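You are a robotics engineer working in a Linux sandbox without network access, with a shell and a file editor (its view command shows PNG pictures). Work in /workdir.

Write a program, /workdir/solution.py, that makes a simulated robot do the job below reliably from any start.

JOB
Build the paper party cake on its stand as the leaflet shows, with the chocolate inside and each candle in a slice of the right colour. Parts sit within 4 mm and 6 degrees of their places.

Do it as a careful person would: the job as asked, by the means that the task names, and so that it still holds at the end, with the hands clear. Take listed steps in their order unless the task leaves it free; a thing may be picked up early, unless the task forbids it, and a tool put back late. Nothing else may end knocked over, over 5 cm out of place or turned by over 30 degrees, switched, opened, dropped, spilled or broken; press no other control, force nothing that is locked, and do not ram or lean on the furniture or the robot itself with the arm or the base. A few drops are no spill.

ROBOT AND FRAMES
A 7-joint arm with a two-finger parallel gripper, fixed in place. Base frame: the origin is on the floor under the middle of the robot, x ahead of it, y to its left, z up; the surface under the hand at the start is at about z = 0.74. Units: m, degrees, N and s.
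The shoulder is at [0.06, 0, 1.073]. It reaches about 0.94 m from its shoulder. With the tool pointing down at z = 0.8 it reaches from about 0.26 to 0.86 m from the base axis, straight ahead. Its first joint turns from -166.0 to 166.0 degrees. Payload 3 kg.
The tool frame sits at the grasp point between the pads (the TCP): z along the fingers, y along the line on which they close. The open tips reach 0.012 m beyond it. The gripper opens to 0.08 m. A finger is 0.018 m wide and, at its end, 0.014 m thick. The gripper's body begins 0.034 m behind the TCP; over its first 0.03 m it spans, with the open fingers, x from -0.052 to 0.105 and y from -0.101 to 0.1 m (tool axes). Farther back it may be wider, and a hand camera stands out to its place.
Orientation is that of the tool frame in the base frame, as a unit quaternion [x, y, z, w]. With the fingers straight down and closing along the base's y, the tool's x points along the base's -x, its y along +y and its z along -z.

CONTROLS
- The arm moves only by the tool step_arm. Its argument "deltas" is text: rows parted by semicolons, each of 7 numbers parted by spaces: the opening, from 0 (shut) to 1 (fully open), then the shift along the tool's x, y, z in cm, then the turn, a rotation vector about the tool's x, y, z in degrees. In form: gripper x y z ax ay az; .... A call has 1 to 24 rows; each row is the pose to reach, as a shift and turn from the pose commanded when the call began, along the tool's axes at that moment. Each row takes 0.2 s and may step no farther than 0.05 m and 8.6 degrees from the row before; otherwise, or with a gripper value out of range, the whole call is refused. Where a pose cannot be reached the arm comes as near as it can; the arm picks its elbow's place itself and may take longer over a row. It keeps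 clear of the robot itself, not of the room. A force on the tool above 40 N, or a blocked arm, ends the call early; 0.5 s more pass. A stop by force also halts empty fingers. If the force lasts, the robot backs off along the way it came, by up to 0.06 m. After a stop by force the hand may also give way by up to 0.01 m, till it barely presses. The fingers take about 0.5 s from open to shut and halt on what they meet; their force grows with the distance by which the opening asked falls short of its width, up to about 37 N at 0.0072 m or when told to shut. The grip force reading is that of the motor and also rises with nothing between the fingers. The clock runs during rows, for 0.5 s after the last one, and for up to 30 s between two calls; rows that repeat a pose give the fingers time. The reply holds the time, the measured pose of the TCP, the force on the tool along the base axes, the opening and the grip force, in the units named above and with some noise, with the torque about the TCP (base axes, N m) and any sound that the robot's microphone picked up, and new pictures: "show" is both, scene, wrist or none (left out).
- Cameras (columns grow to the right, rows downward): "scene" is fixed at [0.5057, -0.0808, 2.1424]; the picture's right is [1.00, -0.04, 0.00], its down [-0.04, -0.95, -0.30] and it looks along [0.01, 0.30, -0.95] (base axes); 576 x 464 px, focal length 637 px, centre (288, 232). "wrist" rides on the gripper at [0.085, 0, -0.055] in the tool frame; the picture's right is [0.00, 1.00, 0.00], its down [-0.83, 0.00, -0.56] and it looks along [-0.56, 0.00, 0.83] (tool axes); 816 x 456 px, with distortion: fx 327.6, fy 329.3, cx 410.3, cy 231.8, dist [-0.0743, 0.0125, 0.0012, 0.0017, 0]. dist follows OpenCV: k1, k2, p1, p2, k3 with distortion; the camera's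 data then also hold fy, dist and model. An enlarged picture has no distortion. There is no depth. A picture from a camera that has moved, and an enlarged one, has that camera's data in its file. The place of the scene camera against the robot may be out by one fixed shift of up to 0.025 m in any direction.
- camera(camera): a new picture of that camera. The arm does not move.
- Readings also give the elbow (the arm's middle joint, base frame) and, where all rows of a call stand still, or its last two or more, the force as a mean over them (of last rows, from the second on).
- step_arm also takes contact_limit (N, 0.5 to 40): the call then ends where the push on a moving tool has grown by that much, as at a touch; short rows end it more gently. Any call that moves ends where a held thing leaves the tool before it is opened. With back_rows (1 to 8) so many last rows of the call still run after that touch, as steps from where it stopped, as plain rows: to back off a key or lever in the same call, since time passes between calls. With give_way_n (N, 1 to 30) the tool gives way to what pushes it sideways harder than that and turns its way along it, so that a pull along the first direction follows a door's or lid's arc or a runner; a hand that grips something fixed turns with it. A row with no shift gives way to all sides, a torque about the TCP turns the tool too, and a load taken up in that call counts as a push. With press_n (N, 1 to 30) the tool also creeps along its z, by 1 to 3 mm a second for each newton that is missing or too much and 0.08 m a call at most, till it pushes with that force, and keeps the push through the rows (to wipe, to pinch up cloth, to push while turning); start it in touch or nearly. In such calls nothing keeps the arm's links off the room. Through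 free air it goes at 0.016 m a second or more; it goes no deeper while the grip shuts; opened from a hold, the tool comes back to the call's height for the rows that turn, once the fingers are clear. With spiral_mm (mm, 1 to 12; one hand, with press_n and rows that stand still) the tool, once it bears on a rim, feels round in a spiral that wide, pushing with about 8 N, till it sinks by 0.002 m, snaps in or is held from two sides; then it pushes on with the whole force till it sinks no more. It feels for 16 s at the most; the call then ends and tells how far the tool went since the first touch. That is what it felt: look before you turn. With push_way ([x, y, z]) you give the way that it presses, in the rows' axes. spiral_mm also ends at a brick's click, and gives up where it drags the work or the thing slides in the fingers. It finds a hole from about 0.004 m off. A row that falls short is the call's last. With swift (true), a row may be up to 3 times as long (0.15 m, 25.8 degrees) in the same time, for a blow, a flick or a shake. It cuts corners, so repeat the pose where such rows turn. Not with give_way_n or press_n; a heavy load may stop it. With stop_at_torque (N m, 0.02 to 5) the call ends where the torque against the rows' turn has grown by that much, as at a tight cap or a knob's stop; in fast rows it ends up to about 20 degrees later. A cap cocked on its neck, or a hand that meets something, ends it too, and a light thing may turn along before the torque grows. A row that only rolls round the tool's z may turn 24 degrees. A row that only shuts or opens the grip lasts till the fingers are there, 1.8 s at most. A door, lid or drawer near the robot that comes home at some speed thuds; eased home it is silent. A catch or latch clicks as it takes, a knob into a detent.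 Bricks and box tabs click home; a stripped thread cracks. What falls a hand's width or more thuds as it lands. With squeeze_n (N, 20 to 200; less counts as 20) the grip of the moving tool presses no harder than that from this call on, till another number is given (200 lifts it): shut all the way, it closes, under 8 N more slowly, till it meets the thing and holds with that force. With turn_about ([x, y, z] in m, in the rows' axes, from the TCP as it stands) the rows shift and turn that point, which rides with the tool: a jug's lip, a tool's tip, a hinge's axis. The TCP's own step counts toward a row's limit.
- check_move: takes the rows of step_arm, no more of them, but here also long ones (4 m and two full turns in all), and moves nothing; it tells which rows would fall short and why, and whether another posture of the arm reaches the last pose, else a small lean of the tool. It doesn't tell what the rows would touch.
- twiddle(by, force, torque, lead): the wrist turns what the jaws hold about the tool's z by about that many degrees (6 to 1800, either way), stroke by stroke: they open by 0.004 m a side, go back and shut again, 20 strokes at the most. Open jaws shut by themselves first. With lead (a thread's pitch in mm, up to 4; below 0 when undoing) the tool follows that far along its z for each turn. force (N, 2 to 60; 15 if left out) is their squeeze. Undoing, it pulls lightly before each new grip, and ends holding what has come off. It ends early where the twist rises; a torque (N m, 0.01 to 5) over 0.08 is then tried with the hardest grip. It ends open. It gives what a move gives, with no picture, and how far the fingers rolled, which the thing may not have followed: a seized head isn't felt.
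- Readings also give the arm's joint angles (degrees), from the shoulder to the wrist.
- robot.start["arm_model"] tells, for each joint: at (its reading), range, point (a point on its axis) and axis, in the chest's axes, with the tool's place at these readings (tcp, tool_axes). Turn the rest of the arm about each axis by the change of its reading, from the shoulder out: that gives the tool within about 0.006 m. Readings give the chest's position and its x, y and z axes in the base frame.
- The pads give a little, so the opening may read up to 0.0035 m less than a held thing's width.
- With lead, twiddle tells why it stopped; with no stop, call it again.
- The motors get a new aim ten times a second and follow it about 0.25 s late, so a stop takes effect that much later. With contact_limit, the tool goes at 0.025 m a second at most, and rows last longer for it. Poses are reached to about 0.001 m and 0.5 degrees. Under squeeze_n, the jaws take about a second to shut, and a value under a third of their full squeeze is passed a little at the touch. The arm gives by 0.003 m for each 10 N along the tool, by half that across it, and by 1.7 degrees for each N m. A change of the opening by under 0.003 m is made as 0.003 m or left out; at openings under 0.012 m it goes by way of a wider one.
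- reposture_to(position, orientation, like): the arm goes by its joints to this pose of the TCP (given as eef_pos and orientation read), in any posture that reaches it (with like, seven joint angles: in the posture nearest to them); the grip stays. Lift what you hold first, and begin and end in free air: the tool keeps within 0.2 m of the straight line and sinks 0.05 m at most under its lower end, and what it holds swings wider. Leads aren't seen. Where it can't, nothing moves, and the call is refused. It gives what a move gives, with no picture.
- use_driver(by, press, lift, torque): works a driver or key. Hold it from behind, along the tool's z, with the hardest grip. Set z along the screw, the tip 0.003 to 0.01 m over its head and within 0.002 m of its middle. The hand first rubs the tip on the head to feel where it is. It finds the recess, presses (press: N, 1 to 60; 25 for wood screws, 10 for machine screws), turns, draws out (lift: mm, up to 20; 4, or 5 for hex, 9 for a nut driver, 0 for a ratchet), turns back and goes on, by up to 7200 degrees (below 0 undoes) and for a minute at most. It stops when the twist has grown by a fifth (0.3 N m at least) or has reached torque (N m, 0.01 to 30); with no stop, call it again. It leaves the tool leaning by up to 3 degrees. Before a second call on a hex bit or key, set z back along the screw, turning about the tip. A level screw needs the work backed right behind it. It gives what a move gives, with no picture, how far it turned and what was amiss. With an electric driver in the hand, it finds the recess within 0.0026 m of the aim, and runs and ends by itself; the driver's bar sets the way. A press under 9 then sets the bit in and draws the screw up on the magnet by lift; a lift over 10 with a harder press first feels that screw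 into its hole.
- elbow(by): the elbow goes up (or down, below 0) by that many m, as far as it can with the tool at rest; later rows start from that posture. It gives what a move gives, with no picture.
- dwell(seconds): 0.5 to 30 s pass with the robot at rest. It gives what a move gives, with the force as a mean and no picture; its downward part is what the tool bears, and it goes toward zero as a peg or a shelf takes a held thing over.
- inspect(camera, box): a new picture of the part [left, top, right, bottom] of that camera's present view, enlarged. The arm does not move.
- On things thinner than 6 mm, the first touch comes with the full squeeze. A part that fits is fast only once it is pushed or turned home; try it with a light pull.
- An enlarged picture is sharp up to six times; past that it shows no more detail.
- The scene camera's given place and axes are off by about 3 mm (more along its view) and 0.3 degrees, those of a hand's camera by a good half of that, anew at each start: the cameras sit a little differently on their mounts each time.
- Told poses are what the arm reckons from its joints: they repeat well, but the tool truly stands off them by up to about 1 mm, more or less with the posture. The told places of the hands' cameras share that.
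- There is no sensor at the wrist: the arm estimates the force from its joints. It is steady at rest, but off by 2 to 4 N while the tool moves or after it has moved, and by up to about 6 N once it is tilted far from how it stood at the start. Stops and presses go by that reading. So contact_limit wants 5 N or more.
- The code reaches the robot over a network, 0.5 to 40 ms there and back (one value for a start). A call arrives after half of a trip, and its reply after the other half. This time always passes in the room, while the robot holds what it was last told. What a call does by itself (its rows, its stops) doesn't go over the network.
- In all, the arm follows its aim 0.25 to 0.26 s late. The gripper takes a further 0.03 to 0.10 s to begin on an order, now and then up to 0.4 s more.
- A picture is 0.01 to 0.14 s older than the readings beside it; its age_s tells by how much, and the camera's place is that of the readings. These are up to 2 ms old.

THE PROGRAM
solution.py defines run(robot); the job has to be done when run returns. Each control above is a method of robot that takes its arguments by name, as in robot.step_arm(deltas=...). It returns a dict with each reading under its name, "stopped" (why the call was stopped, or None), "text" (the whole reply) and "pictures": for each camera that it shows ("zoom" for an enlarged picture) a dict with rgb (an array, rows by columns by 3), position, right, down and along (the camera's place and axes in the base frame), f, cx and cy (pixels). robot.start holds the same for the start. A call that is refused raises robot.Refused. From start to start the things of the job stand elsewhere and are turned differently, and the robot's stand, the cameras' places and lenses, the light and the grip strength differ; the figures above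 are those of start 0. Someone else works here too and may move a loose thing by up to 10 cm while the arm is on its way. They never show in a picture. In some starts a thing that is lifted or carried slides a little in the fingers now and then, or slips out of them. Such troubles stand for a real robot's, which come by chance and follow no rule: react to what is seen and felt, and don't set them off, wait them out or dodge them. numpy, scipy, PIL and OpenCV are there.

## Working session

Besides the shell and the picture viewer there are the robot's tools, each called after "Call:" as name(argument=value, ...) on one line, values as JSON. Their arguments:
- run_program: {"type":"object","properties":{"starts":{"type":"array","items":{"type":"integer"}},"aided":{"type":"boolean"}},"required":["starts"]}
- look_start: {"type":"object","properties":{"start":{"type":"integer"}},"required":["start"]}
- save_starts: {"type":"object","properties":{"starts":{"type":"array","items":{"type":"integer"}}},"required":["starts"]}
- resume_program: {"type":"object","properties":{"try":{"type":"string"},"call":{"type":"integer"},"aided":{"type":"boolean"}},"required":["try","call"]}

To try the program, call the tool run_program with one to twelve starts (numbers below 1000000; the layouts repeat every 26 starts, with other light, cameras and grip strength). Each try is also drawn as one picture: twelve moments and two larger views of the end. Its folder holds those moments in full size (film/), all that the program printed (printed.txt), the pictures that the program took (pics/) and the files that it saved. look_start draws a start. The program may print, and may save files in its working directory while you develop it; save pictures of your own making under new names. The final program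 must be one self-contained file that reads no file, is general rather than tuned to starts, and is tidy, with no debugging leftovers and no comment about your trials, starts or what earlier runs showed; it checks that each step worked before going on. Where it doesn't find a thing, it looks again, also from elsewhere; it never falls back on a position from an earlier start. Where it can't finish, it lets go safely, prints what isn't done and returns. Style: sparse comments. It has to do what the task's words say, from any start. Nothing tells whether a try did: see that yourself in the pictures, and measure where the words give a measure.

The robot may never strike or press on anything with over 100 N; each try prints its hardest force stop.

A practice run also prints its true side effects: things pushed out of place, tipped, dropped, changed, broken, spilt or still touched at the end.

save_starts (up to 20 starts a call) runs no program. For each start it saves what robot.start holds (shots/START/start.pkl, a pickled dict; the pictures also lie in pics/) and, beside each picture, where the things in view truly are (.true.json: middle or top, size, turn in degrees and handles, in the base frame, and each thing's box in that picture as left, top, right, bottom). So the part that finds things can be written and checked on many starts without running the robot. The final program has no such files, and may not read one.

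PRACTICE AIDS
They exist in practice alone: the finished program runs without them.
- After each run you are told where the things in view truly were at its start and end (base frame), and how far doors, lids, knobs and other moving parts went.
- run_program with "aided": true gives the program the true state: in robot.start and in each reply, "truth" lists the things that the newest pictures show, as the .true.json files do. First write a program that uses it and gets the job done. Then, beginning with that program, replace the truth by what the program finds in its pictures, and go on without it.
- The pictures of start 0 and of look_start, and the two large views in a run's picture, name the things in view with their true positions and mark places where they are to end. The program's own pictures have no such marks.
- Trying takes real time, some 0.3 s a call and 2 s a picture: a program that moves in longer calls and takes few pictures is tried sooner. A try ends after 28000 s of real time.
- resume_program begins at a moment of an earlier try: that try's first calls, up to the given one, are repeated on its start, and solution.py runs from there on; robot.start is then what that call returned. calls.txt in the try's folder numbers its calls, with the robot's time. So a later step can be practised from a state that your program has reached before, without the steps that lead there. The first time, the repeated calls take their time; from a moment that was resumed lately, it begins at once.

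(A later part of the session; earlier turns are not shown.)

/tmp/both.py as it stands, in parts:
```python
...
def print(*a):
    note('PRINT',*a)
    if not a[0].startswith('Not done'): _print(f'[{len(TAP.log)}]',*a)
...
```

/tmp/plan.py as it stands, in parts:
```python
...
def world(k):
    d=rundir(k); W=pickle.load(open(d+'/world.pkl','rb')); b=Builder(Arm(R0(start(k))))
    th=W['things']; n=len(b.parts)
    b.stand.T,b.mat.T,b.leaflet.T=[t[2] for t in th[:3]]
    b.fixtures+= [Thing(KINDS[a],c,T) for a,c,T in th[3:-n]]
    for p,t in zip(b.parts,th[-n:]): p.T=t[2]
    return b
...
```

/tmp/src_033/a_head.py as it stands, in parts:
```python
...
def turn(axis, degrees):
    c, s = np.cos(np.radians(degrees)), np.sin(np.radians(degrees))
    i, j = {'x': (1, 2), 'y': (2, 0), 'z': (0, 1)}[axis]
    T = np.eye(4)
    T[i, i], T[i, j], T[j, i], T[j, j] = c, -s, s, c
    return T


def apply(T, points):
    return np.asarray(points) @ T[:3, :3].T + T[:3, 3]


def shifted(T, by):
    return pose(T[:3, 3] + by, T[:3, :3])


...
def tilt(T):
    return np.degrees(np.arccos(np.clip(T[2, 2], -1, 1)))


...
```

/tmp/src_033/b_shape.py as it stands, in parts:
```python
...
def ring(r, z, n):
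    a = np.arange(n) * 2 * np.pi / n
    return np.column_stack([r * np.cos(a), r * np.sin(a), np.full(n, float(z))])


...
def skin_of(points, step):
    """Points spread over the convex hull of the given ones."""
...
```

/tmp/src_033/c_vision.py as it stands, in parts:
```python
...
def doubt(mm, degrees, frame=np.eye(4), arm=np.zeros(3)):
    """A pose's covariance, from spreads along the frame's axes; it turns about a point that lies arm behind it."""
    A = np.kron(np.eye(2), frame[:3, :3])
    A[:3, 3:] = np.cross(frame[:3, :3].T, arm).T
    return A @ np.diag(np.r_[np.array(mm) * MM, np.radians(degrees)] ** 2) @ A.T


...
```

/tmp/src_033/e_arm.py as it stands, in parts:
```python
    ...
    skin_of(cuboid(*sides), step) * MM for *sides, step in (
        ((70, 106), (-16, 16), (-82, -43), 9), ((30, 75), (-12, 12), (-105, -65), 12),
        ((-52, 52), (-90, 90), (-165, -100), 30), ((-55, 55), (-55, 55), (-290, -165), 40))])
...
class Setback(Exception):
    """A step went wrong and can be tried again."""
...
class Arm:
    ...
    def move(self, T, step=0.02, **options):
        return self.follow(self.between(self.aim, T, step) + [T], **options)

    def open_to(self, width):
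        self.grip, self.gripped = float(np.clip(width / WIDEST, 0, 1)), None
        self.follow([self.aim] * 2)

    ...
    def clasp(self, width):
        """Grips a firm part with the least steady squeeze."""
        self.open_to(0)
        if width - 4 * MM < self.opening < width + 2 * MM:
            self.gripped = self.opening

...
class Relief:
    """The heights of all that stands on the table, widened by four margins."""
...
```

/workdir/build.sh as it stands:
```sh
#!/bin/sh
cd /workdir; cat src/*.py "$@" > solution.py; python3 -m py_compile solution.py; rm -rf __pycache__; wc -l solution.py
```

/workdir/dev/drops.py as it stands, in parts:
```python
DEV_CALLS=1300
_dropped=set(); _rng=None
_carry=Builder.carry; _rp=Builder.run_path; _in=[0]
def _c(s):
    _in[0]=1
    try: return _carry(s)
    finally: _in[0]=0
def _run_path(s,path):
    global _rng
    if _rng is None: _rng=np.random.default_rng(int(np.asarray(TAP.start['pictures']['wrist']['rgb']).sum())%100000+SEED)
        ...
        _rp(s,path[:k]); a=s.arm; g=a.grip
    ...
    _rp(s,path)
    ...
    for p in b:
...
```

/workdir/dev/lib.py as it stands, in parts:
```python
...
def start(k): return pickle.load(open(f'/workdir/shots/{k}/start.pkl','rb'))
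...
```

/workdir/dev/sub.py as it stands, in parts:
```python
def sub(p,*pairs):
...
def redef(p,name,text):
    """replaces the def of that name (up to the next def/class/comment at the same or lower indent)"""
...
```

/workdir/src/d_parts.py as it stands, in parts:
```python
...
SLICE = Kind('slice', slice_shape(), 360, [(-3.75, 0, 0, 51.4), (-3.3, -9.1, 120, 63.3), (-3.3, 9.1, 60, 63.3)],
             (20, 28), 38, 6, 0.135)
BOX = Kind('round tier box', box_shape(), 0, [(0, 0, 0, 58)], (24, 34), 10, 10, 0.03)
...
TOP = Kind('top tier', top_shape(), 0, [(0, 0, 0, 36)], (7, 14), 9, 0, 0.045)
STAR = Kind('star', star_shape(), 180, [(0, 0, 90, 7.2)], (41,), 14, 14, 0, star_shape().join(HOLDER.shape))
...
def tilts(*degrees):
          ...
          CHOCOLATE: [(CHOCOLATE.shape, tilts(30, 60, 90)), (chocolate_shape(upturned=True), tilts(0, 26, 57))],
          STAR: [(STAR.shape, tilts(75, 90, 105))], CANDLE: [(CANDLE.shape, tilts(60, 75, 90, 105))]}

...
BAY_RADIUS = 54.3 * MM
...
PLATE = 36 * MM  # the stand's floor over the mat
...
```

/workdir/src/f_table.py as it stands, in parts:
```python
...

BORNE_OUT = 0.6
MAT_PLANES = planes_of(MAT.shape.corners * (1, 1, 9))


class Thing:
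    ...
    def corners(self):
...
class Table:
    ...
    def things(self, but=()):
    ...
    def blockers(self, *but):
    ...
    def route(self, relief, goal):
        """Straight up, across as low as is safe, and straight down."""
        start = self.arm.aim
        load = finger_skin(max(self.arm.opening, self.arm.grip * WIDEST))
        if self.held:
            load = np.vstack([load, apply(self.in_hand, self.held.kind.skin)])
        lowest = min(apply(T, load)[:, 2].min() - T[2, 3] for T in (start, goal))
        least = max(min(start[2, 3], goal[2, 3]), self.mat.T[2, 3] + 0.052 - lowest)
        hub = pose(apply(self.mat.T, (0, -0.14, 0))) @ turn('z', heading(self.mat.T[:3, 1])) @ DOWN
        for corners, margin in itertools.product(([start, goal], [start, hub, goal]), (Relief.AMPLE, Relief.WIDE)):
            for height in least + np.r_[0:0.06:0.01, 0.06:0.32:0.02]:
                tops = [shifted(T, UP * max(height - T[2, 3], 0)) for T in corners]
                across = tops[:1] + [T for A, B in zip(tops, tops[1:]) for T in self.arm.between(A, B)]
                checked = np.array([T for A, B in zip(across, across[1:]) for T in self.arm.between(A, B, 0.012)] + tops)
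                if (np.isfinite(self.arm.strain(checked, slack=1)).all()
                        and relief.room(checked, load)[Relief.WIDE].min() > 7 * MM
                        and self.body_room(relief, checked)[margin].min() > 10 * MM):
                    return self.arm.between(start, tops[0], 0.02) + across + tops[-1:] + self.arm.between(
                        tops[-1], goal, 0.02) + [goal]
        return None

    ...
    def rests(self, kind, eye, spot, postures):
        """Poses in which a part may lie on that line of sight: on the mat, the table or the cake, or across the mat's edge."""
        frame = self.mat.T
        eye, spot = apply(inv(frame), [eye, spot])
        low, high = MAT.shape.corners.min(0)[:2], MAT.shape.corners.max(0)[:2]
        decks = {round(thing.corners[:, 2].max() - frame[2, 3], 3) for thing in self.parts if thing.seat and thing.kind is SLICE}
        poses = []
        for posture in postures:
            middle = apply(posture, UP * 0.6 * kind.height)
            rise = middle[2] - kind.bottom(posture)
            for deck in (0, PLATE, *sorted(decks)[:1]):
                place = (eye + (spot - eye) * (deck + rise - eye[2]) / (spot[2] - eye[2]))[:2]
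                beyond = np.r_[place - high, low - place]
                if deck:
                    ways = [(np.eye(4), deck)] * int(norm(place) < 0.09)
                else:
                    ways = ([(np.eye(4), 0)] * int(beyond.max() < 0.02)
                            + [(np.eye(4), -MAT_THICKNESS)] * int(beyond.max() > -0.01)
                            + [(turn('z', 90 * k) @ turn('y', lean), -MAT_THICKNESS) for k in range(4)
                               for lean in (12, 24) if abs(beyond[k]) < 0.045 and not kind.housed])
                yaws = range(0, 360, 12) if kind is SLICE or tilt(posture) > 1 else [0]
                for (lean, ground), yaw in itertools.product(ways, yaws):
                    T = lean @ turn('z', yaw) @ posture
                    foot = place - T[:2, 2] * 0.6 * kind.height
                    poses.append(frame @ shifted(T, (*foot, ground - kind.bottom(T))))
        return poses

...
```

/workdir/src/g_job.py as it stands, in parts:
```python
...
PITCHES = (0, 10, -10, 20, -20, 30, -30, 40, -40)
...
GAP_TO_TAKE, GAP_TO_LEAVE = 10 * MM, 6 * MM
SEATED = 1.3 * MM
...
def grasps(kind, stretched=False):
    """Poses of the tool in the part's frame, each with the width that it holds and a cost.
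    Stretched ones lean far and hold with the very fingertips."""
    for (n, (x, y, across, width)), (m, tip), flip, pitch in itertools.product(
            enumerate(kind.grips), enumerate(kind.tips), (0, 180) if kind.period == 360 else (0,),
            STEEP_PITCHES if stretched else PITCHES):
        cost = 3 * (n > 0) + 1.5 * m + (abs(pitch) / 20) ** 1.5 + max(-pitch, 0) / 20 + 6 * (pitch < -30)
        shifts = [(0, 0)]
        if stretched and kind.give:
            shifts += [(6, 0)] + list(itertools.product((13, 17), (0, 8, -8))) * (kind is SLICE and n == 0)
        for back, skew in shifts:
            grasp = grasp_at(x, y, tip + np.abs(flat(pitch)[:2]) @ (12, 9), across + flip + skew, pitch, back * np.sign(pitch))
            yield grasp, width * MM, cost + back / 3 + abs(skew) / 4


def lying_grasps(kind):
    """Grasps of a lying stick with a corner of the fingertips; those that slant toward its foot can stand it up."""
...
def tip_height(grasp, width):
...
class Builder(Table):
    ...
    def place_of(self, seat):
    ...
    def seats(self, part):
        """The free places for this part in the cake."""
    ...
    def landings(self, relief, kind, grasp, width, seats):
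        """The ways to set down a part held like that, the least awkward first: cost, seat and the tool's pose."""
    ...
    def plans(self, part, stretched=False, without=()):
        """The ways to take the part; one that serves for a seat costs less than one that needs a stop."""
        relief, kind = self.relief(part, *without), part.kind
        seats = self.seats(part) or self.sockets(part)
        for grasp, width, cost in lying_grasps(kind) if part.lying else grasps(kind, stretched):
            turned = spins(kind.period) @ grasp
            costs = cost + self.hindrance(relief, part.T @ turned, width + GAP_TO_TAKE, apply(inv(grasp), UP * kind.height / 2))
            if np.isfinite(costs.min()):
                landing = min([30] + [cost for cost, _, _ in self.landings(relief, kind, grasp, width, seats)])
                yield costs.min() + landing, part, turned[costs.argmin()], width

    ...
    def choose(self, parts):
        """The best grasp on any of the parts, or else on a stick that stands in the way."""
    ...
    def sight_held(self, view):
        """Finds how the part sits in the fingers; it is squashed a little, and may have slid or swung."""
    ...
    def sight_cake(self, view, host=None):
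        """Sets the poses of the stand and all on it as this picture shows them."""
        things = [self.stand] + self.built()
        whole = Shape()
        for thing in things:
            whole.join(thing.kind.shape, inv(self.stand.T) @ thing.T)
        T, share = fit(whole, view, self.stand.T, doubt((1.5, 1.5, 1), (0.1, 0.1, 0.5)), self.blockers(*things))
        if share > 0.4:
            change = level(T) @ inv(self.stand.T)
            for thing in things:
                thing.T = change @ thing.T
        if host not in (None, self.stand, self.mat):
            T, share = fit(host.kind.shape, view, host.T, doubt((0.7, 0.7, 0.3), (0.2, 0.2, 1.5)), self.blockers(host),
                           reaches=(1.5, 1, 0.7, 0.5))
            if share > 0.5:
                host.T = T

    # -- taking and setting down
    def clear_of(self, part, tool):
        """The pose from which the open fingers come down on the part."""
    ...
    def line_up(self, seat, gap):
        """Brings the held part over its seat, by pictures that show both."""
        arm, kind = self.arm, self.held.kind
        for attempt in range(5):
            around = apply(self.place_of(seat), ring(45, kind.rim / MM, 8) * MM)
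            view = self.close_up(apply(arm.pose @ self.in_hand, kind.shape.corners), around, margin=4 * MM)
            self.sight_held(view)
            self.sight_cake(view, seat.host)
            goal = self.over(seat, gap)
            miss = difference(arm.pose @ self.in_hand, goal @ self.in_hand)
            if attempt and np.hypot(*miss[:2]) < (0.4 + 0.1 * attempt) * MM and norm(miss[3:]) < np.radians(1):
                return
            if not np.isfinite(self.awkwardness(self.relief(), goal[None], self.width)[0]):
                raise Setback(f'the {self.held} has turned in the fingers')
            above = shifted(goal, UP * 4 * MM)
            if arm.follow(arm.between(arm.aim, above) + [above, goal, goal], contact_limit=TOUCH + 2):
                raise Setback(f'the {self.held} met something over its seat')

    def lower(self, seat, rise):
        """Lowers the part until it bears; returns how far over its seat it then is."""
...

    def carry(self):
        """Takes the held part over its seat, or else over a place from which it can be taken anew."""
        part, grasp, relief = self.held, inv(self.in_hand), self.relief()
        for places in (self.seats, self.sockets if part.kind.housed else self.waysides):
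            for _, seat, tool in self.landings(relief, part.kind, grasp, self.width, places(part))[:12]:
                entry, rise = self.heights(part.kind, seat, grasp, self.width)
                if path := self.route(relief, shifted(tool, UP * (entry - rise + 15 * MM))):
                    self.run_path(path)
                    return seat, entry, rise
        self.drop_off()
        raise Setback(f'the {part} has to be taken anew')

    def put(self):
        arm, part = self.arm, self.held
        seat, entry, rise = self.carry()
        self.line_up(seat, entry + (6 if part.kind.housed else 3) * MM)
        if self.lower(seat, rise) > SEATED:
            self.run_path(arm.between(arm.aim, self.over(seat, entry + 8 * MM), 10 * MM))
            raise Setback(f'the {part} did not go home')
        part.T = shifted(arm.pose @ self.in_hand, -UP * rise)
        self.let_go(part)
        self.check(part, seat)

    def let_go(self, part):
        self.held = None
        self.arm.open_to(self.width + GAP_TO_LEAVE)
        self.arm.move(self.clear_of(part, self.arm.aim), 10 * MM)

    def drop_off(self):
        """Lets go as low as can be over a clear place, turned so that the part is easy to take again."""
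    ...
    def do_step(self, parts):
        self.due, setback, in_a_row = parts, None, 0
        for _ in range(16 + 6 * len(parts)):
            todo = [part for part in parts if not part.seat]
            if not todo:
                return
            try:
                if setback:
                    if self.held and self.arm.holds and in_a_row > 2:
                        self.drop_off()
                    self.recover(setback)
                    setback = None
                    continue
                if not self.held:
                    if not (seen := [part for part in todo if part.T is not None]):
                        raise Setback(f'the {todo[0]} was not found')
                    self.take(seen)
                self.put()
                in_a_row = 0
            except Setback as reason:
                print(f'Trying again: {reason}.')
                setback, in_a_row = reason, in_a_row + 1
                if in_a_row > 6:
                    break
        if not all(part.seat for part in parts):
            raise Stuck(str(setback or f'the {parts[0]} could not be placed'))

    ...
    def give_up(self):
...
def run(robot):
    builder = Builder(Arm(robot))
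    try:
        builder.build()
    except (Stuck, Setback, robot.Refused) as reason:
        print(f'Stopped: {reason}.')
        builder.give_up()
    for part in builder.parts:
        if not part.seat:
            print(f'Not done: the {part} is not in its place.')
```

View /tmp/a.png

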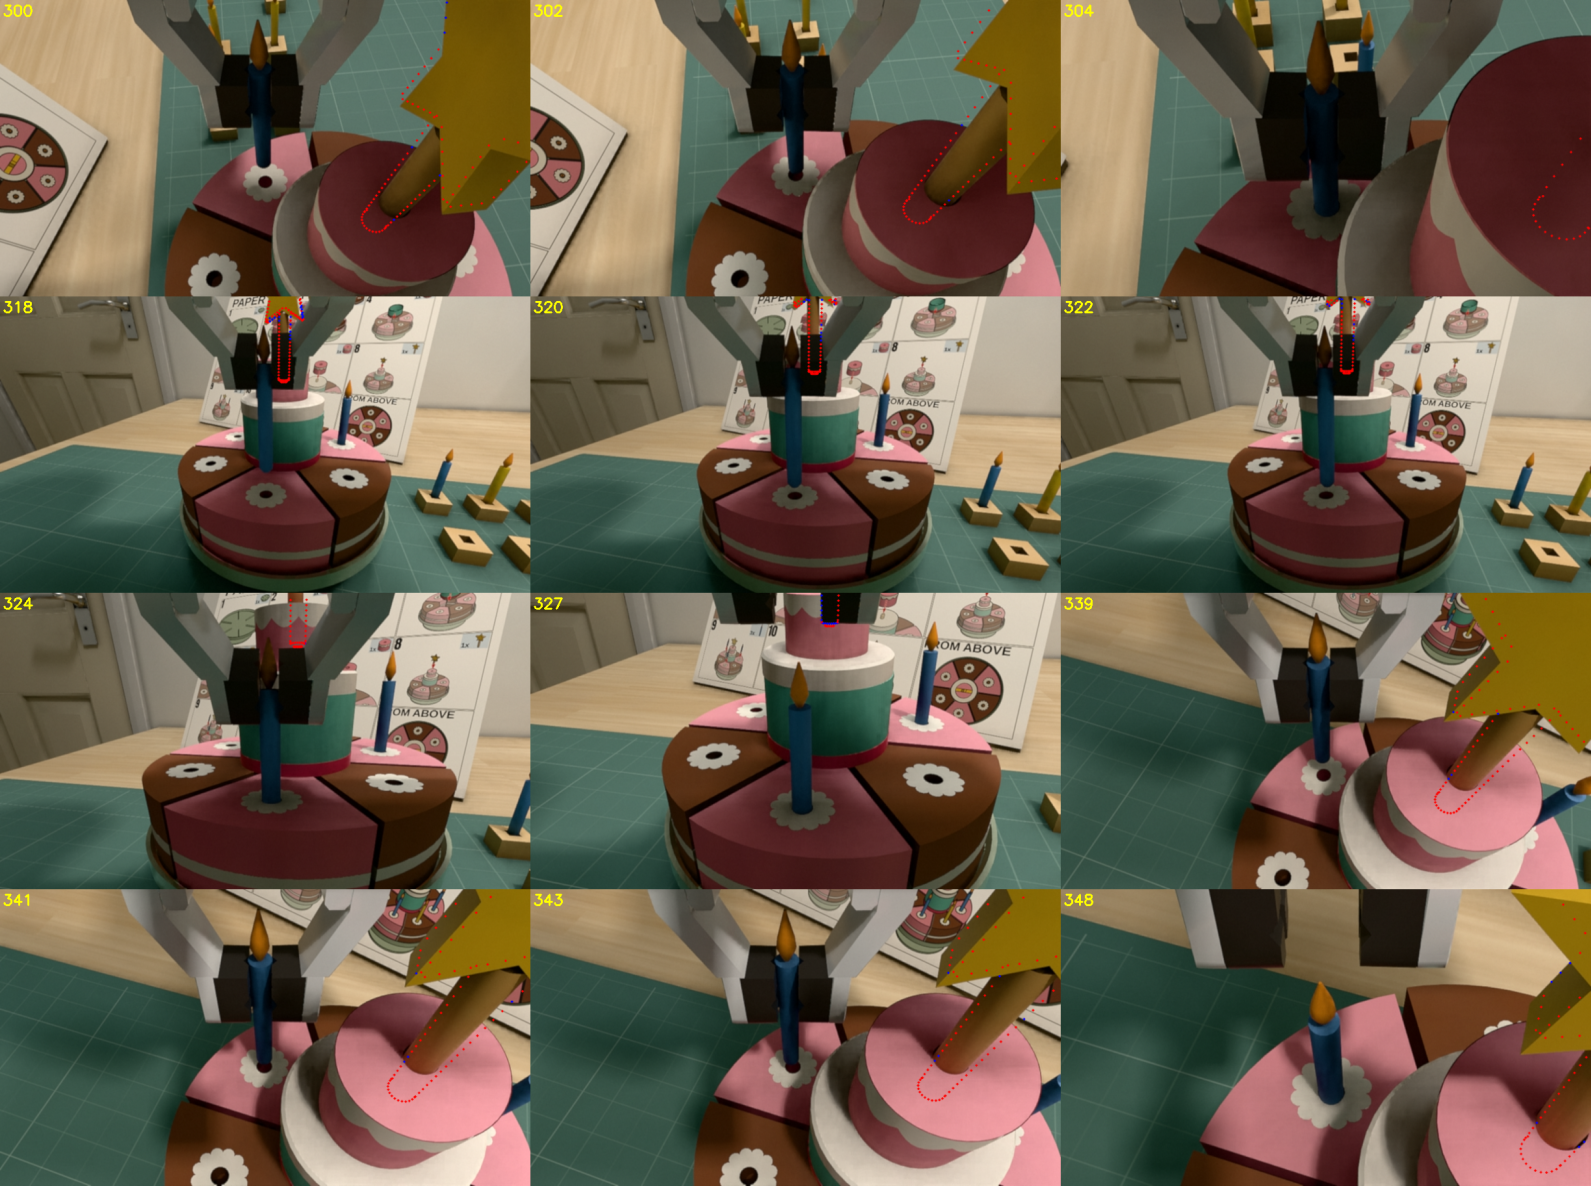

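```bash
cd /workdir && ls runs/035_start118/film; python3 -c "
from PIL import Image
import glob
for f in sorted(glob.glob('runs/035_start118/film/*')): print(f, Image.open(f).size if f.endswith('png') else '')
" | head -20; cat /tmp/plan.py | head -50
```

```text
00_0s.png
01_30s.png
02_55s.png
03_89s.png
04_116s.png
05_150s.png
06_187s.png
07_242s.png
08_309s.png
09_407s.png
10_501s.png
11_608s.png
runs/035_start118/film/00_0s.png (640, 400)
runs/035_start118/film/01_30s.png (640, 400)
runs/035_start118/film/02_55s.png (640, 400)
runs/035_start118/film/03_89s.png (640, 400)
runs/035_start118/film/04_116s.png (640, 400)
runs/035_start118/film/05_150s.png (640, 400)
runs/035_start118/film/06_187s.png (640, 400)
runs/035_start118/film/07_242s.png (640, 400)
runs/035_start118/film/08_309s.png (640, 400)
runs/035_start118/film/09_407s.png (640, 400)
runs/035_start118/film/10_501s.png (640, 400)
runs/035_start118/film/11_608s.png (640, 400)
exec(open('/workdir/dev/lib.py').read())
class R0:
    def __init__(s,st): s.start=st
def world(k):
    d=rundir(k); W=pickle.load(open(d+'/world.pkl','rb')); b=Builder(Arm(R0(start(k))))
    th=W['things']; n=len(b.parts)
    b.stand.T,b.mat.T,b.leaflet.T=[t[2] for t in th[:3]]
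    b.fixtures+= [Thing(KINDS[a],c,T) for a,c,T in th[3:-n]]
    for p,t in zip(b.parts,th[-n:]): p.T=t[2]
    return b
def simulate(b):
    out=[]
    for kind,colour,count in STEPS:
        for _ in range(count+4):
            b.due=[p for p in b.parts if (p.kind,p.colour)==(kind,colour)]; todo=[p for p in b.due if not p.seat and p.T is not None]
            if not todo: break
            try:
                c,p,g,w=b.choose(todo); b.held=p; rel=b.relief()
                for n,places in enumerate((b.seats,b.sockets,b.waysides)):
                    c2,seat,tool=(b.landings(rel,p.kind,g,w,places(p))+[(0,None,None)])[0]
                    if seat: break
                b.held=None
                if c>7 or n or (kind is CANDLE and 0): out.append(f"{p.kind.name[:2]}{c:.0f}/{c2:.0f}p{np.degrees(np.arcsin(g[2,0])):.0f}"+('s' if w>0.06 else '')+['','>sock','>mat'][n])
                p.T=tool@inv(g); p.T[2,3]=b.place_of(seat)[2,3]
                if n==0: p.seat=seat
            except Setback as e:
                out.append(kind.name[:2]+'NONE'); p=todo[0]; p.T=np.eye(4); p.seat=b.seats(p)[0]; p.T=b.place_of(p.seat)
    return out
if __name__=='__main__':
  for k in map(int,sys.argv[1:]):
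    t0=time.time(); print(k,*simulate(world(k)),'%.0fs'%(time.time()-t0),flush=True)
```

View /workdir/runs/035_start118/film.png

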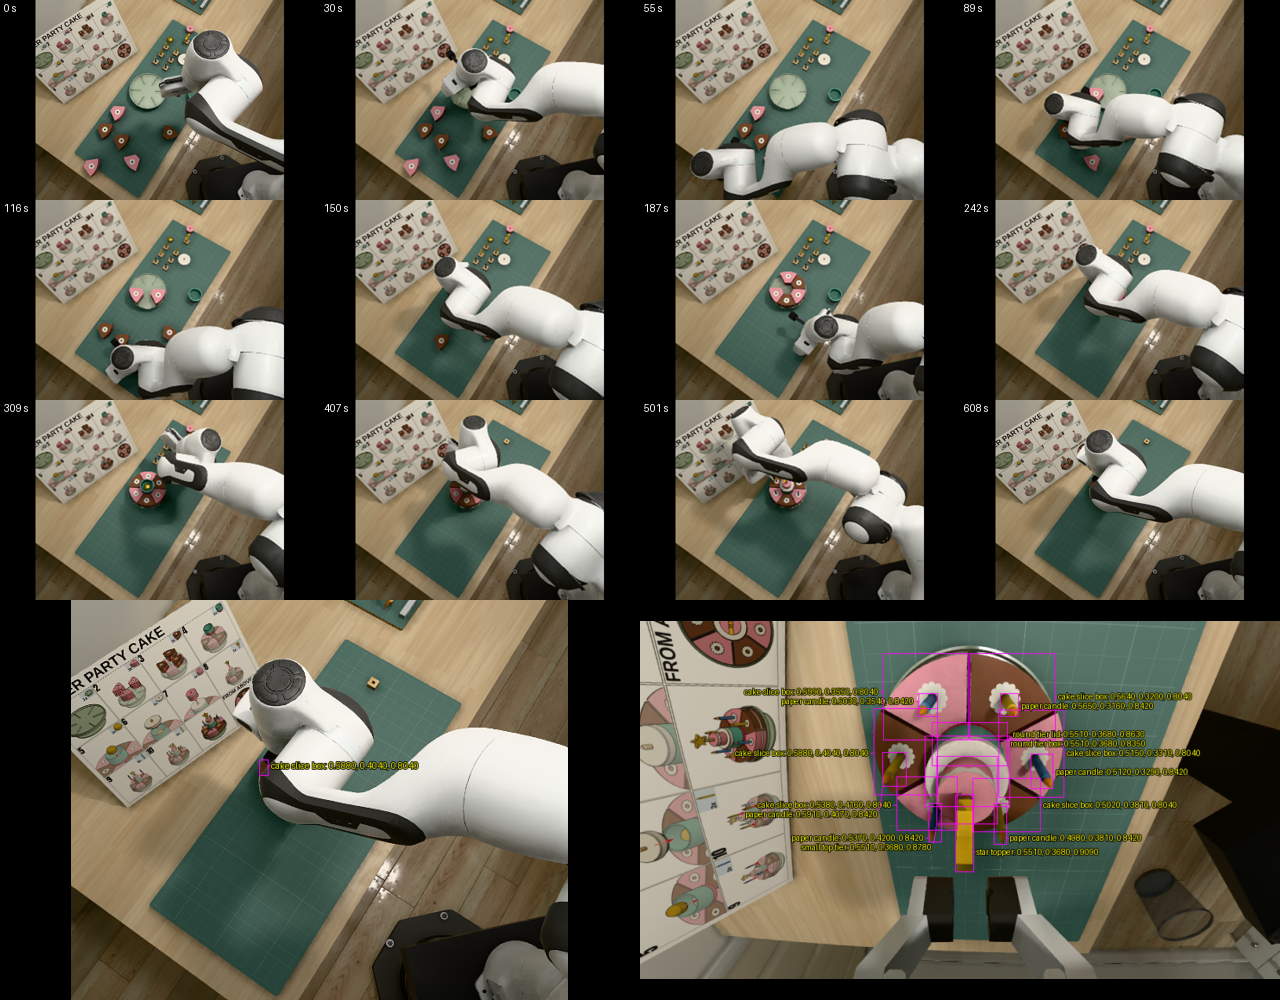

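```bash
cd /workdir && export OMP_NUM_THREADS=1 && cp -r src /tmp/src_035 && cat > /tmp/e1.py <<'E'
exec(open('/workdir/dev/sub.py').read())
sub('f_table.py',
("""        if self.held:
            load = np.vstack([load, apply(self.in_hand, self.held.kind.skin)])
        lowest = min(apply(T, load)[:, 2].min() - T[2, 3] for T in (start, goal))
        least = max(min(start[2, 3], goal[2, 3]), self.mat.T[2, 3] + 0.052 - lowest)
""","""        if self.held:
            load = np.vstack([load, apply(self.in_hand, self.held.kind.skin)])
        lowest = min(apply(T, load)[:, 2].min() - T[2, 3] for T in (start, goal))
        least = max(min(start[2, 3], goal[2, 3]), self.mat.T[2, 3] + 0.052 - lowest)
        headroom = ROOM_TO_SLIDE if self.held else 7 * MM
"""),
("[Relief.WIDE].min() > 7 * MM","[Relief.WIDE].min() > headroom"),
("BORNE_OUT = 0.6\n","BORNE_OUT = 0.6\nROOM_TO_SLIDE = 20 * MM  # under a carried part\n"),
('''        """Poses in which a part may lie on that line of sight: on the mat, the table or the cake, or across the mat's edge."""''',
 '''        """Poses in which a part may lie on that line of sight: on the mat or the table, across the mat's edge,
        on the stand or on another part."""'''),
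("""        decks = {round(thing.corners[:, 2].max() - frame[2, 3], 3) for thing in self.parts if thing.seat and thing.kind is SLICE}
""","""        decks = {0: [], PLATE: [(0, 0)] + list(ring(BAY_RADIUS, 0, 6)[:, :2])}
        for part in self.things(self.fixtures):
            if part.kind in (SLICE, BOX, TOP) and tilt(part.T) < 5:
                *place, top = apply(inv(frame) @ part.T, UP * part.kind.height)
                decks.setdefault(next((deck for deck in decks if abs(deck - top) < 1.5 * MM), top), []).append(place)
"""),
("for deck in (0, PLATE, *sorted(decks)[:1]):","for deck, bearers in decks.items():"),
("ways = [(np.eye(4), deck)] * int(norm(place) < 0.09)","ways = [(np.eye(4), deck)] * int(norm(bearers - place, axis=1).min() < 0.04)"),
)
sub('d_parts.py',("STAR: [(STAR.shape, tilts(75, 90, 105))]","STAR: [(STAR.shape, tilts(75, 90, 105) + [turn('y', 75)])]"))
sub('g_job.py',
("lying_grasps(kind) if part.lying else grasps(kind, stretched):","itertools.chain(grasps(kind, stretched), lying_grasps(kind) if part.lying else ()):"),
("""            T, share = fit(host.kind.shape, view, host.T, doubt((0.7, 0.7, 0.3), (0.2, 0.2, 1.5)), self.blockers(host),
                           reaches=(1.5, 1, 0.7, 0.5))
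            if share > 0.5:
                host.T = T
""","""            for play, reaches in ((0.7, (1.5, 1, 0.7, 0.5)), (3, FROM_AFAR)):
                spread = doubt((play, play, 0.3), (0.2, 0.2, 1.5))
                T, share = fit(host.kind.shape, view, host.T, spread, self.blockers(host), reaches)
                if share > 0.5:
                    host.T = T
                    break
"""),
("""            self.sight_held(view)
            self.sight_cake(view)
            miss = (arm""","""            with contextlib.suppress(Setback):  # little shows of a part that is home
                self.sight_held(view)
            self.sight_cake(view)
            miss = (arm"""),
("""    def carry(self):
        \"\"\"Takes the held part over its seat, or else over a place from which it can be taken anew.\"\"\"
        part, grasp, relief = self.held, inv(self.in_hand), self.relief()
        for places in (self.seats, self.sockets if part.kind.housed else self.waysides):
""","""    def carry(self, aside):
        \"\"\"Takes the held part over its seat, or else over a place from which it can be taken anew.\"\"\"
        part, grasp, relief = self.held, inv(self.in_hand), self.relief()
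        for places in (self.seats, self.sockets if part.kind.housed else self.waysides)[aside:]:
"""),
("entry - rise + 15 * MM","entry - rise + ROOM_TO_SLIDE + 1 * MM"),
("""    def put(self):
        arm, part = self.arm, self.held
        seat, entry, rise = self.carry()
""","""    def put(self, aside):
        arm, part = self.arm, self.held
        seat, entry, rise = self.carry(aside)
"""),
("if self.lower(seat, rise) > SEATED:","if self.lower(seat, rise) > (3 if part.kind.housed else 1) * SEATED:"),
("""        self.held = None
        self.arm.open_to(self.width + GAP_TO_LEAVE)
        self.arm.move(self.clear_of(part, self.arm.aim), 10 * MM)
""","""        arm, self.held = self.arm, None
        arm.open_to(self.width + GAP_TO_LEAVE)
        arm.move(self.clear_of(part, arm.aim), 10 * MM)
        if part.kind.housed:
            arm.clasp(self.width)
            if arm.holds:
                self.held = part
                raise Setback(f'the {part} clung to a finger')
            arm.open_to(self.width + GAP_TO_LEAVE)
"""),
("self.arm.holds and in_a_row > 2:","self.arm.holds and in_a_row > 4:"),
("                self.put()\n","                self.put(aside=in_a_row > 2)\n"),
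("if in_a_row > 6:","if in_a_row > 8:"),
)
E
python3 /tmp/e1.py; grep -n "def ring" -A4 src/b_shape.py; cat dev/lib.py | head -30
```

```text
8:def ring(r, z, n):
9-    a = np.arange(n) * 2 * np.pi / n
10-    return np.column_stack([r * np.cos(a), r * np.sin(a), np.full(n, float(z))])
11-
12-
import sys,pickle,json,glob,time,os
os.environ.setdefault('OMP_NUM_THREADS','1')
for f in sorted(glob.glob('/workdir/src/*.py')): exec(compile(open(f).read(),f,'exec'))
np.set_printoptions(precision=3,suppress=True,linewidth=200)
def V(f,fix=np.eye(4)):
    if f.endswith('.pkl'):
        r=pickle.load(open(f,'rb')); return View(list(r['pictures'].values())[0])
    p=json.load(open(f[:-4]+'.json')); p['rgb']=cv2.imread(f)[...,::-1]; return View(p)
def start(k): return pickle.load(open(f'/workdir/shots/{k}/start.pkl','rb'))
def truth(k): return json.load(open(f'/workdir/shots/{k}/pics/000_scene.true.json'))['things']
def draw(view,items,blockers=(),im=None,r=20):
    im=view.rgb.copy() if im is None else im
    for shape,T in items:
        e=find_edges(view,shape,T,0.6*MM,blockers)
        if e is None: continue
        for p,t,o in zip(view.project(apply(T,e['local'])),e['trust'],e['offset']):
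            cv2.circle(im,(int(p[0]*16),int(p[1]*16)),r,(0,0,255) if t>0.3 and abs(o)<max(1.2,.3*MM*e['scale']) else (255,0,0),-1,cv2.LINE_AA,4)
    return im
def sheet(ims,name,cols=2,flip=True,scale=1,labels=None):
    H=max(i.shape[0] for i in ims);W=max(i.shape[1] for i in ims)
    m=np.zeros((H*((len(ims)+cols-1)//cols),W*cols,3),np.uint8)
    for k,i in enumerate(ims):
        m[k//cols*H:k//cols*H+i.shape[0],k%cols*W:k%cols*W+i.shape[1]]=i[::-1,::-1] if flip else i
        if labels: cv2.putText(m,str(labels[k]),(k%cols*W+4,k//cols*H+int(16/scale)),0,.5/scale,(255,255,0),max(1,int(1/scale+.5)))
    cv2.imwrite(name,cv2.resize(m,None,fx=scale,fy=scale,interpolation=cv2.INTER_AREA)[...,::-1])
PAL=dict(pink=(255,120,200),brown=(140,70,20),teal=(0,255,255),gold=(255,220,0),white=(255,255,255),blue=(0,0,255),pale=(120,255,120),mat=(20,60,50))
def paint(view):
    im=np.zeros_like(view.rgb)
    for n,m in list(colour_masks(view).items())[::-1]: im[m]=PAL[n]
    return im
```

```bash
cd /workdir && export OMP_NUM_THREADS=1 && cat > /tmp/clear.py <<'E'
exec(open('/tmp/plan.py').read().split("def simulate")[0])
from scipy.spatial import cKDTree
def simulate(b):
    out=[]
    for p in b.parts:
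        if p.kind is not CANDLE:
            b.due=[p]; p.seat=b.seats(p)[0]; p.T=b.place_of(p.seat)
    tree=cKDTree(np.vstack([skin_of(h,1.5*MM) for p in b.parts if p.kind in (STAR,TOP,LID) for h in p.hulls]))
    for kind,colour,count in STEPS[-2:]:
        for _ in range(count+4):
            b.due=[p for p in b.parts if (p.kind,p.colour)==(kind,colour)]; todo=[p for p in b.due if not p.seat and p.T is not None]
            if not todo: break
            try:
                c,p,g,w=b.choose(todo); b.held=p; rel=b.relief()
                for n,places in enumerate((b.seats,b.sockets,b.waysides)):
                    c2,seat,tool=(b.landings(rel,p.kind,g,w,places(p))+[(0,None,None)])[0]
                    if seat: break
                b.held=None
                d=min(tree.query(apply(shifted(tool,UP*h*MM),BODY_SKIN))[0].min() for h in range(0,50,5))
                out.append(f"{d/MM:.0f}:{c:.0f}/{c2:.0f}p{np.degrees(np.arcsin(g[2,0])):.0f}"+['','>sock','>mat'][n])
                p.T=tool@inv(g); p.T[2,3]=b.place_of(seat)[2,3]
                if n==0: p.seat=seat
            except Setback as e:
                out.append(kind.name[:2]+'NONE'); p=todo[0]; p.T=np.eye(4); p.seat=b.seats(p)[0]; p.T=b.place_of(p.seat)
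    return out
for k in map(int,sys.argv[1:]):
    t0=time.time(); print(k,*simulate(world(k)),'%.0fs'%(time.time()-t0),flush=True)
E
grep -n "def rundir" -A3 dev/lib.py; python3 /tmp/clear.py 0 1 2 3 4 5 6 7 8 9 10 11 12 14
```

```text
50:def rundir(k,pat='*'): return os.path.dirname(sorted(glob.glob(f'/workdir/runs/*_start{k}/world.pkl'))[-1])
0 10:6/5p10 22:8/3p-30 7:10/9p10 22:4/1p-30 10:5/5p10 14:8/4p-30 4s
1 10:6/5p10 22:8/3p-30 7:10/9p10 21:5/1p-30 10:5/5p10 14:8/4p-30 4s
2 10:6/5p10 22:7/2p-30 7:10/9p10 22:5/2p-30 10:6/6p10 15:8/4p-30 4s
3 10:6/6p10 22:8/3p-30 8:10/9p10 22:4/1p-30 10:5/5p10 12:8/4p-30 4s
4 10:6/6p10 23:8/3p-30 8:10/9p10 10:5/5p10 12:7/5p-20 14:8/4p-30 4s
5 10:6/6p10 24:7/2p-30 8:10/9p10 10:5/5p10 14:8/4p-30 5:11/10p-10 4s
6 10:6/5p10 22:7/2p-30 7:10/9p10 22:5/1p-30 10:6/5p10 15:8/4p-30 4s
7 10:6/5p10 22:8/3p-30 7:10/9p10 22:5/1p-30 10:6/5p10 15:8/4p-30 4s
8 10:6/6p10 24:8/3p-30 7:10/9p10 10:5/5p10 12:7/5p-20 14:8/4p-30 4s
9 10:6/6p10 22:8/3p-30 8:10/9p10 22:4/1p-30 10:5/5p10 12:8/4p-30 4s
10 10:6/5p10 22:8/3p-30 7:10/9p10 22:5/1p-30 10:6/5p10 15:8/4p-30 4s
11 10:6/5p10 22:7/2p-30 7:10/9p10 10:5/5p10 15:8/4p-30 13:9/7p-20 4s
12 10:6/5p10 22:8/3p-30 7:10/9p10 22:5/1p-30 10:5/5p10 14:8/4p-30 4s
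14 10:6/5p10 22:8/3p-30 7:11/9p10 10:5/5p10 13:8/5p-20 14:8/4p-30 4s
```

```bash
cd /workdir && export OMP_NUM_THREADS=1 && cat > /tmp/clear2.py <<'E'
exec(open('/tmp/plan.py').read().split("def simulate")[0])
from scipy.spatial import cKDTree
for k in map(int,sys.argv[1:]):
    b=world(k)
    for p in b.parts:
        if p.kind is not CANDLE:
            b.due=[p]; p.seat=b.seats(p)[0]; p.T=b.place_of(p.seat)
    tree=cKDTree(np.vstack([skin_of(h,1.5*MM) for p in b.parts if p.kind in (STAR,TOP,LID) for h in p.hulls]))
    for colour in ('blue','gold'):
        p=[p for p in b.parts if p.kind is CANDLE and p.colour==colour][0]; b.due=[p]; rel=b.relief(p)
        for seat in b.seats(p):
            row=[]
            for st in (False,True):
              for g,w,c in grasps(CANDLE,st):
                l=b.landings(rel,CANDLE,g,w,[seat])
                if l and (not st or abs(g[2,0])>0.7):
                    c2,_,tool=l[0]; d=min(tree.query(apply(shifted(tool,UP*h*MM),BODY_SKIN))[0].min() for h in range(0,50,5))
                    row.append((c+c2,f"p{np.degrees(np.arcsin(g[2,0])):.0f}t{tip_height(g,w)/MM:.0f}:{c:.0f}+{c2:.0f}:{d/MM:.0f}mm"))
            print(k,seat.host.seat.yaw,*[r for _,r in sorted(row)[:9]])
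E
python3 /tmp/clear2.py 0 5 14
```

```text
0 270 p60t32:5+0:42mm p50t32:4+2:24mm p-30t32:3+3:22mm p70t32:7+0:53mm p60t40:7+0:46mm p50t40:5+2:30mm p-30t40:5+3:22mm p80t32:8+0:56mm p70t40:8+0:56mm
0 30 p50t32:4+0:23mm p60t32:5+0:36mm p50t40:5+0:28mm p10t32:0+5:10mm p60t40:7+0:40mm p10t40:2+6:10mm p-30t32:3+4:10mm p70t32:7+1:45mm p40t40:4+4:14mm
0 150 p50t32:4+0:22mm p60t32:5+0:36mm p50t40:5+0:27mm p70t32:7+0:51mm p60t40:7+0:40mm p80t32:8+0:56mm p70t40:8+0:53mm p40t40:4+4:15mm p10t32:0+9:7mm
0 90 p-30t32:3+1:22mm p-30t40:5+1:22mm p-20t32:2+5:12mm p-20t40:4+5:12mm p20t32:1+9:10mm p-10t32:1+9:5mm p20t40:2+9:10mm p40t40:4+7:13mm p-10t40:2+9:5mm
0 210 p50t32:4+0:22mm p60t32:5+0:36mm p10t32:0+5:10mm p50t40:5+0:27mm p70t32:7+0:49mm p60t40:7+0:40mm p10t40:2+5:10mm p80t32:8+0:56mm p70t40:8+0:52mm
0 330 p50t32:4+0:23mm p60t32:5+0:37mm p50t40:5+0:28mm p70t32:7+0:51mm p60t40:7+0:41mm p-30t32:3+4:14mm p80t32:8+0:54mm p70t40:8+0:54mm p40t40:4+4:15mm
5 270 p-30t32:3+2:24mm p60t32:5+1:42mm p50t32:4+3:22mm p70t32:7+0:53mm p-30t40:5+2:24mm p60t40:7+1:46mm p50t40:5+3:28mm p80t32:8+0:56mm p70t40:8+0:56mm
5 30 p10t32:0+6:10mm p50t40:5+2:23mm p50t32:4+4:20mm p-30t32:3+4:10mm p10t40:2+6:10mm p60t32:5+3:33mm p70t32:7+2:45mm p-30t40:5+4:10mm p60t40:7+3:36mm
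5 150 p50t40:5+2:23mm p40t40:4+5:12mm p70t32:7+3:44mm p10t32:0+9:8mm p50t32:4+6:19mm p20t32:1+9:8mm p60t32:5+5:29mm p70t40:8+3:47mm p30t32:2+9:8mm
5 90 p-10t32:1+10:5mm p-10t40:2+10:5mm p10t32:0+14:5mm p10t40:2+14:4mm
5 210 p50t32:4+0:23mm p60t32:5+0:36mm p10t32:0+5:10mm p50t40:5+0:28mm p70t32:7+0:49mm p60t40:7+0:41mm p10t40:2+5:10mm p80t32:8+0:56mm p70t40:8+0:52mm
5 330 p50t32:4+0:23mm p60t32:5+0:37mm p50t40:5+0:28mm p70t32:7+0:51mm p60t40:7+0:41mm p-30t32:3+4:14mm p80t32:8+0:54mm p70t40:8+0:54mm p40t40:4+4:15mm
14 270 p60t32:5+0:42mm p50t32:4+2:24mm p-30t32:3+3:22mm p70t32:7+0:53mm p60t40:7+0:46mm p50t40:5+2:30mm p-30t40:5+3:22mm p80t32:8+0:54mm p70t40:8+0:56mm
14 30 p50t32:4+0:22mm p50t40:5+0:27mm p10t32:0+5:10mm p60t32:5+1:33mm p10t40:2+5:10mm p-30t32:3+4:10mm p70t32:7+1:45mm p60t40:7+1:38mm p40t40:4+4:14mm
14 150 p50t32:4+0:22mm p50t40:5+0:27mm p60t32:5+1:32mm p70t32:7+1:46mm p60t40:7+1:36mm p40t40:4+4:15mm p70t40:8+1:50mm p10t32:0+9:7mm p20t32:1+9:8mm
14 90 p-20t32:2+5:13mm p-20t40:4+5:13mm p20t32:1+9:10mm p-10t32:1+9:5mm p20t40:2+9:10mm p-10t40:2+9:5mm p30t40:3+9:11mm p10t32:0+13:9mm p-30t40:5+9:22mm
14 210 p50t32:4+0:22mm p60t32:5+0:36mm p10t32:0+5:10mm p50t40:5+0:27mm p70t32:7+0:49mm p60t40:7+0:40mm p10t40:2+5:10mm p80t32:8+0:56mm p70t40:8+0:52mm
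14 330 p50t32:4+0:23mm p60t32:5+0:37mm p50t40:5+0:27mm p70t32:7+0:51mm p60t40:7+0:41mm p-30t32:3+4:14mm p80t32:8+0:54mm p70t40:8+0:54mm p40t40:4+4:15mm
```

```bash
cd /workdir && export OMP_NUM_THREADS=1 && grep -n "CHOOSE" runs/035_start113/notes.txt | tail -8 && cat > /tmp/e2.py <<'E'
exec(open('/workdir/dev/sub.py').read())
sub('e_arm.py',("((30, 75), (-12, 12), (-105, -65), 12)","((30, 75), (-17, 17), (-105, -58), 12)"))
sub('g_job.py',("STEEP_PITCHES if stretched else PITCHES):","STEEP_PITCHES if stretched else PITCHES + (50,) * (kind is CANDLE)):"))
E
python3 /tmp/e2.py; python3 /tmp/clear.py 0 1 2 3 4 5 6 7 8 9 10 11 12 13 14 15 16 17 18 19 20 21 22 23 24 25
```

```text
204:[280] CHOOSE gold star cost 0.4 pitch 0 w 7 tip 41.0 r 0.73
220:[297] CHOOSE blue candle cost 6.1 pitch 10 w 7 tip 32.0 r 0.69
236:[316] CHOOSE blue candle cost 8.8 pitch -30 w 7 tip 40.0 r 0.67
252:[334] CHOOSE blue candle cost 9.5 pitch 10 w 7 tip 32.0 r 0.73
268:[353] CHOOSE yellow candle cost 4.4 pitch -30 w 7 tip 32.0 r 0.70
287:[374] CHOOSE yellow candle cost 5.7 pitch 10 w 7 tip 32.0 r 0.75
309:[397] CHOOSE yellow candle cost 8.6 pitch 40 w 7 tip 40.0 r 0.74
349:[441] CHOOSE yellow candle cost 6.8 pitch 90 w 7 tip 16.0 r 0.57
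0 10:6/5p10 22:8/3p-30 7:10/9p10 22:4/0p50 22:4/1p-30 23:5/0p50 4s
1 10:6/5p10 22:8/3p-30 7:10/9p10 22:4/0p50 23:5/0p50 21:5/1p-30 4s
2 10:6/5p10 22:7/2p-30 7:10/9p10 23:4/0p50 22:5/0p50 22:5/2p-30 5s
3 10:6/6p10 22:8/3p-30 7:10/9p10 22:4/1p-30 23:4/0p50 23:5/0p50 4s
4 10:6/6p10 23:8/3p-30 7:10/9p10 23:4/0p50 23:5/0p50 12:7/5p-20 4s
5 10:6/6p10 24:7/2p-30 7:10/9p10 23:4/0p50 23:5/0p50 5:11/10p-10 4s
6 10:6/5p10 22:7/2p-30 7:10/9p10 23:4/0p50 22:5/0p50 22:5/1p-30 4s
7 10:6/5p10 22:8/3p-30 7:10/9p10 23:4/0p50 22:5/0p50 22:5/1p-30 4s
8 10:6/6p10 24:8/3p-30 7:10/9p10 23:4/0p50 23:5/0p50 12:7/5p-20 4s
9 10:6/6p10 22:8/3p-30 7:10/9p10 22:4/1p-30 23:4/0p50 23:5/0p50 4s
10 10:6/5p10 22:8/3p-30 7:10/9p10 22:4/0p50 22:5/0p50 22:5/1p-30 5s
11 10:6/5p10 22:7/2p-30 7:10/9p10 23:4/0p50 22:5/0p50 13:9/7p-20 4s
12 10:6/5p10 22:8/3p-30 7:10/9p10 23:4/0p50 22:4/1p-30 23:5/0p50 4s
13 10:6/5p10 22:8/3p-30 7:10/9p10 22:4/0p50 22:4/1p-30 23:5/0p50 4s
14 10:6/5p10 22:8/3p-30 7:11/9p10 22:4/0p50 23:5/0p50 13:8/5p-20 4s
15 10:6/5p10 25:8/3p-30 7:10/9p10 23:4/0p50 22:5/0p50 13:8/6p-20 4s
16 10:6/5p10 22:7/2p-30 7:10/9p10 23:4/0p50 22:5/0p50 13:9/7p-20 4s
17 10:6/5p10 22:8/3p-30 7:10/9p10 22:4/0p50 22:5/0p50 21:5/2p-30 4s
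18 10:6/6p10 23:8/3p-30 7:10/9p10 23:4/0p50 23:5/0p50 12:7/5p-20 4s
19 10:6/6p10 25:7/2p-30 7:10/9p10 23:4/0p50 22:5/0p50 5:12/11p-10 4s
20 10:6/6p10 23:8/3p-30 7:10/9p10 23:4/0p50 23:5/0p50 12:7/5p-20 5s
21 10:6/6p10 25:7/2p-30 7:10/9p10 23:4/0p50 23:5/0p50 5:12/11p-10 4s
22 10:6/5p10 25:8/3p-30 7:10/9p10 23:4/0p50 22:5/0p50 13:8/6p-20 4s
23 10:6/6p10 22:8/3p-30 7:10/9p10 22:4/0p50 22:4/1p-30 23:5/0p50 4s
24 10:6/5p10 22:8/2p-30 7:10/9p10 22:4/0p50 22:5/0p50 21:6/2p-30 4s
25 10:6/6p10 25:7/2p-30 7:10/9p10 23:4/0p50 22:5/0p50 5:12/11p-10 4s
```

```bash
cd /workdir && export OMP_NUM_THREADS=1 && diff -r /tmp/src_035 src | grep -c '^[<>]' && cat > /tmp/e3.py <<'E'
exec(open('/workdir/dev/sub.py').read())
redef('g_job.py','give_up','''
    def free_hand(self):
        """Sets down what is still held: at a clear place, or else where it is."""
        self.arm.calls = 0
        with contextlib.suppress(Setback, self.arm.robot.Refused):
            if self.held:
                self.drop_off()
        with contextlib.suppress(Setback):
            if self.held:
                self.arm.move(shifted(self.arm.pose, -UP * 0.2), contact_limit=TOUCH)
        with contextlib.suppress(Setback):
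            if self.held:
                self.let_go(self.held)
''')
sub('g_job.py',("""        print(f'Stopped: {reason}.')
        builder.give_up()
""","""        print(f'Stopped: {reason}.')
    builder.free_hand()
"""))
E
python3 /tmp/e3.py; sed -i 's/def _c(s):/def _c(s,aside):/; s/try: return _carry(s)/try: return _carry(s,aside)/' dev/drops.py; ./build.sh dev/job_run.py; python3 -m pyflakes solution.py 2>/dev/null | head; python3 -c "import ast;ast.parse(open('/workdir/solution.py').read())"; tail -32 src/g_job.py
```

```text
68
1713 solution.py
        self.get_bearings()
        for _ in range(2):
            for kind, colour, _ in STEPS:
                self.do_step([part for part in self.parts if (part.kind, part.colour) == (kind, colour)])
            self.review()
            if len(self.built()) == len(self.parts):
                return

    def free_hand(self):
        """Sets down what is still held: at a clear place, or else where it is."""
        self.arm.calls = 0
        with contextlib.suppress(Setback, self.arm.robot.Refused):
            if self.held:
                self.drop_off()
        with contextlib.suppress(Setback):
            if self.held:
                self.arm.move(shifted(self.arm.pose, -UP * 0.2), contact_limit=TOUCH)
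        with contextlib.suppress(Setback):
            if self.held:
                self.let_go(self.held)


def run(robot):
    builder = Builder(Arm(robot))
    try:
        builder.build()
    except (Stuck, Setback, robot.Refused) as reason:
        print(f'Stopped: {reason}.')
    builder.free_hand()
    for part in builder.parts:
        if not part.seat:
            print(f'Not done: the {part} is not in its place.')
```

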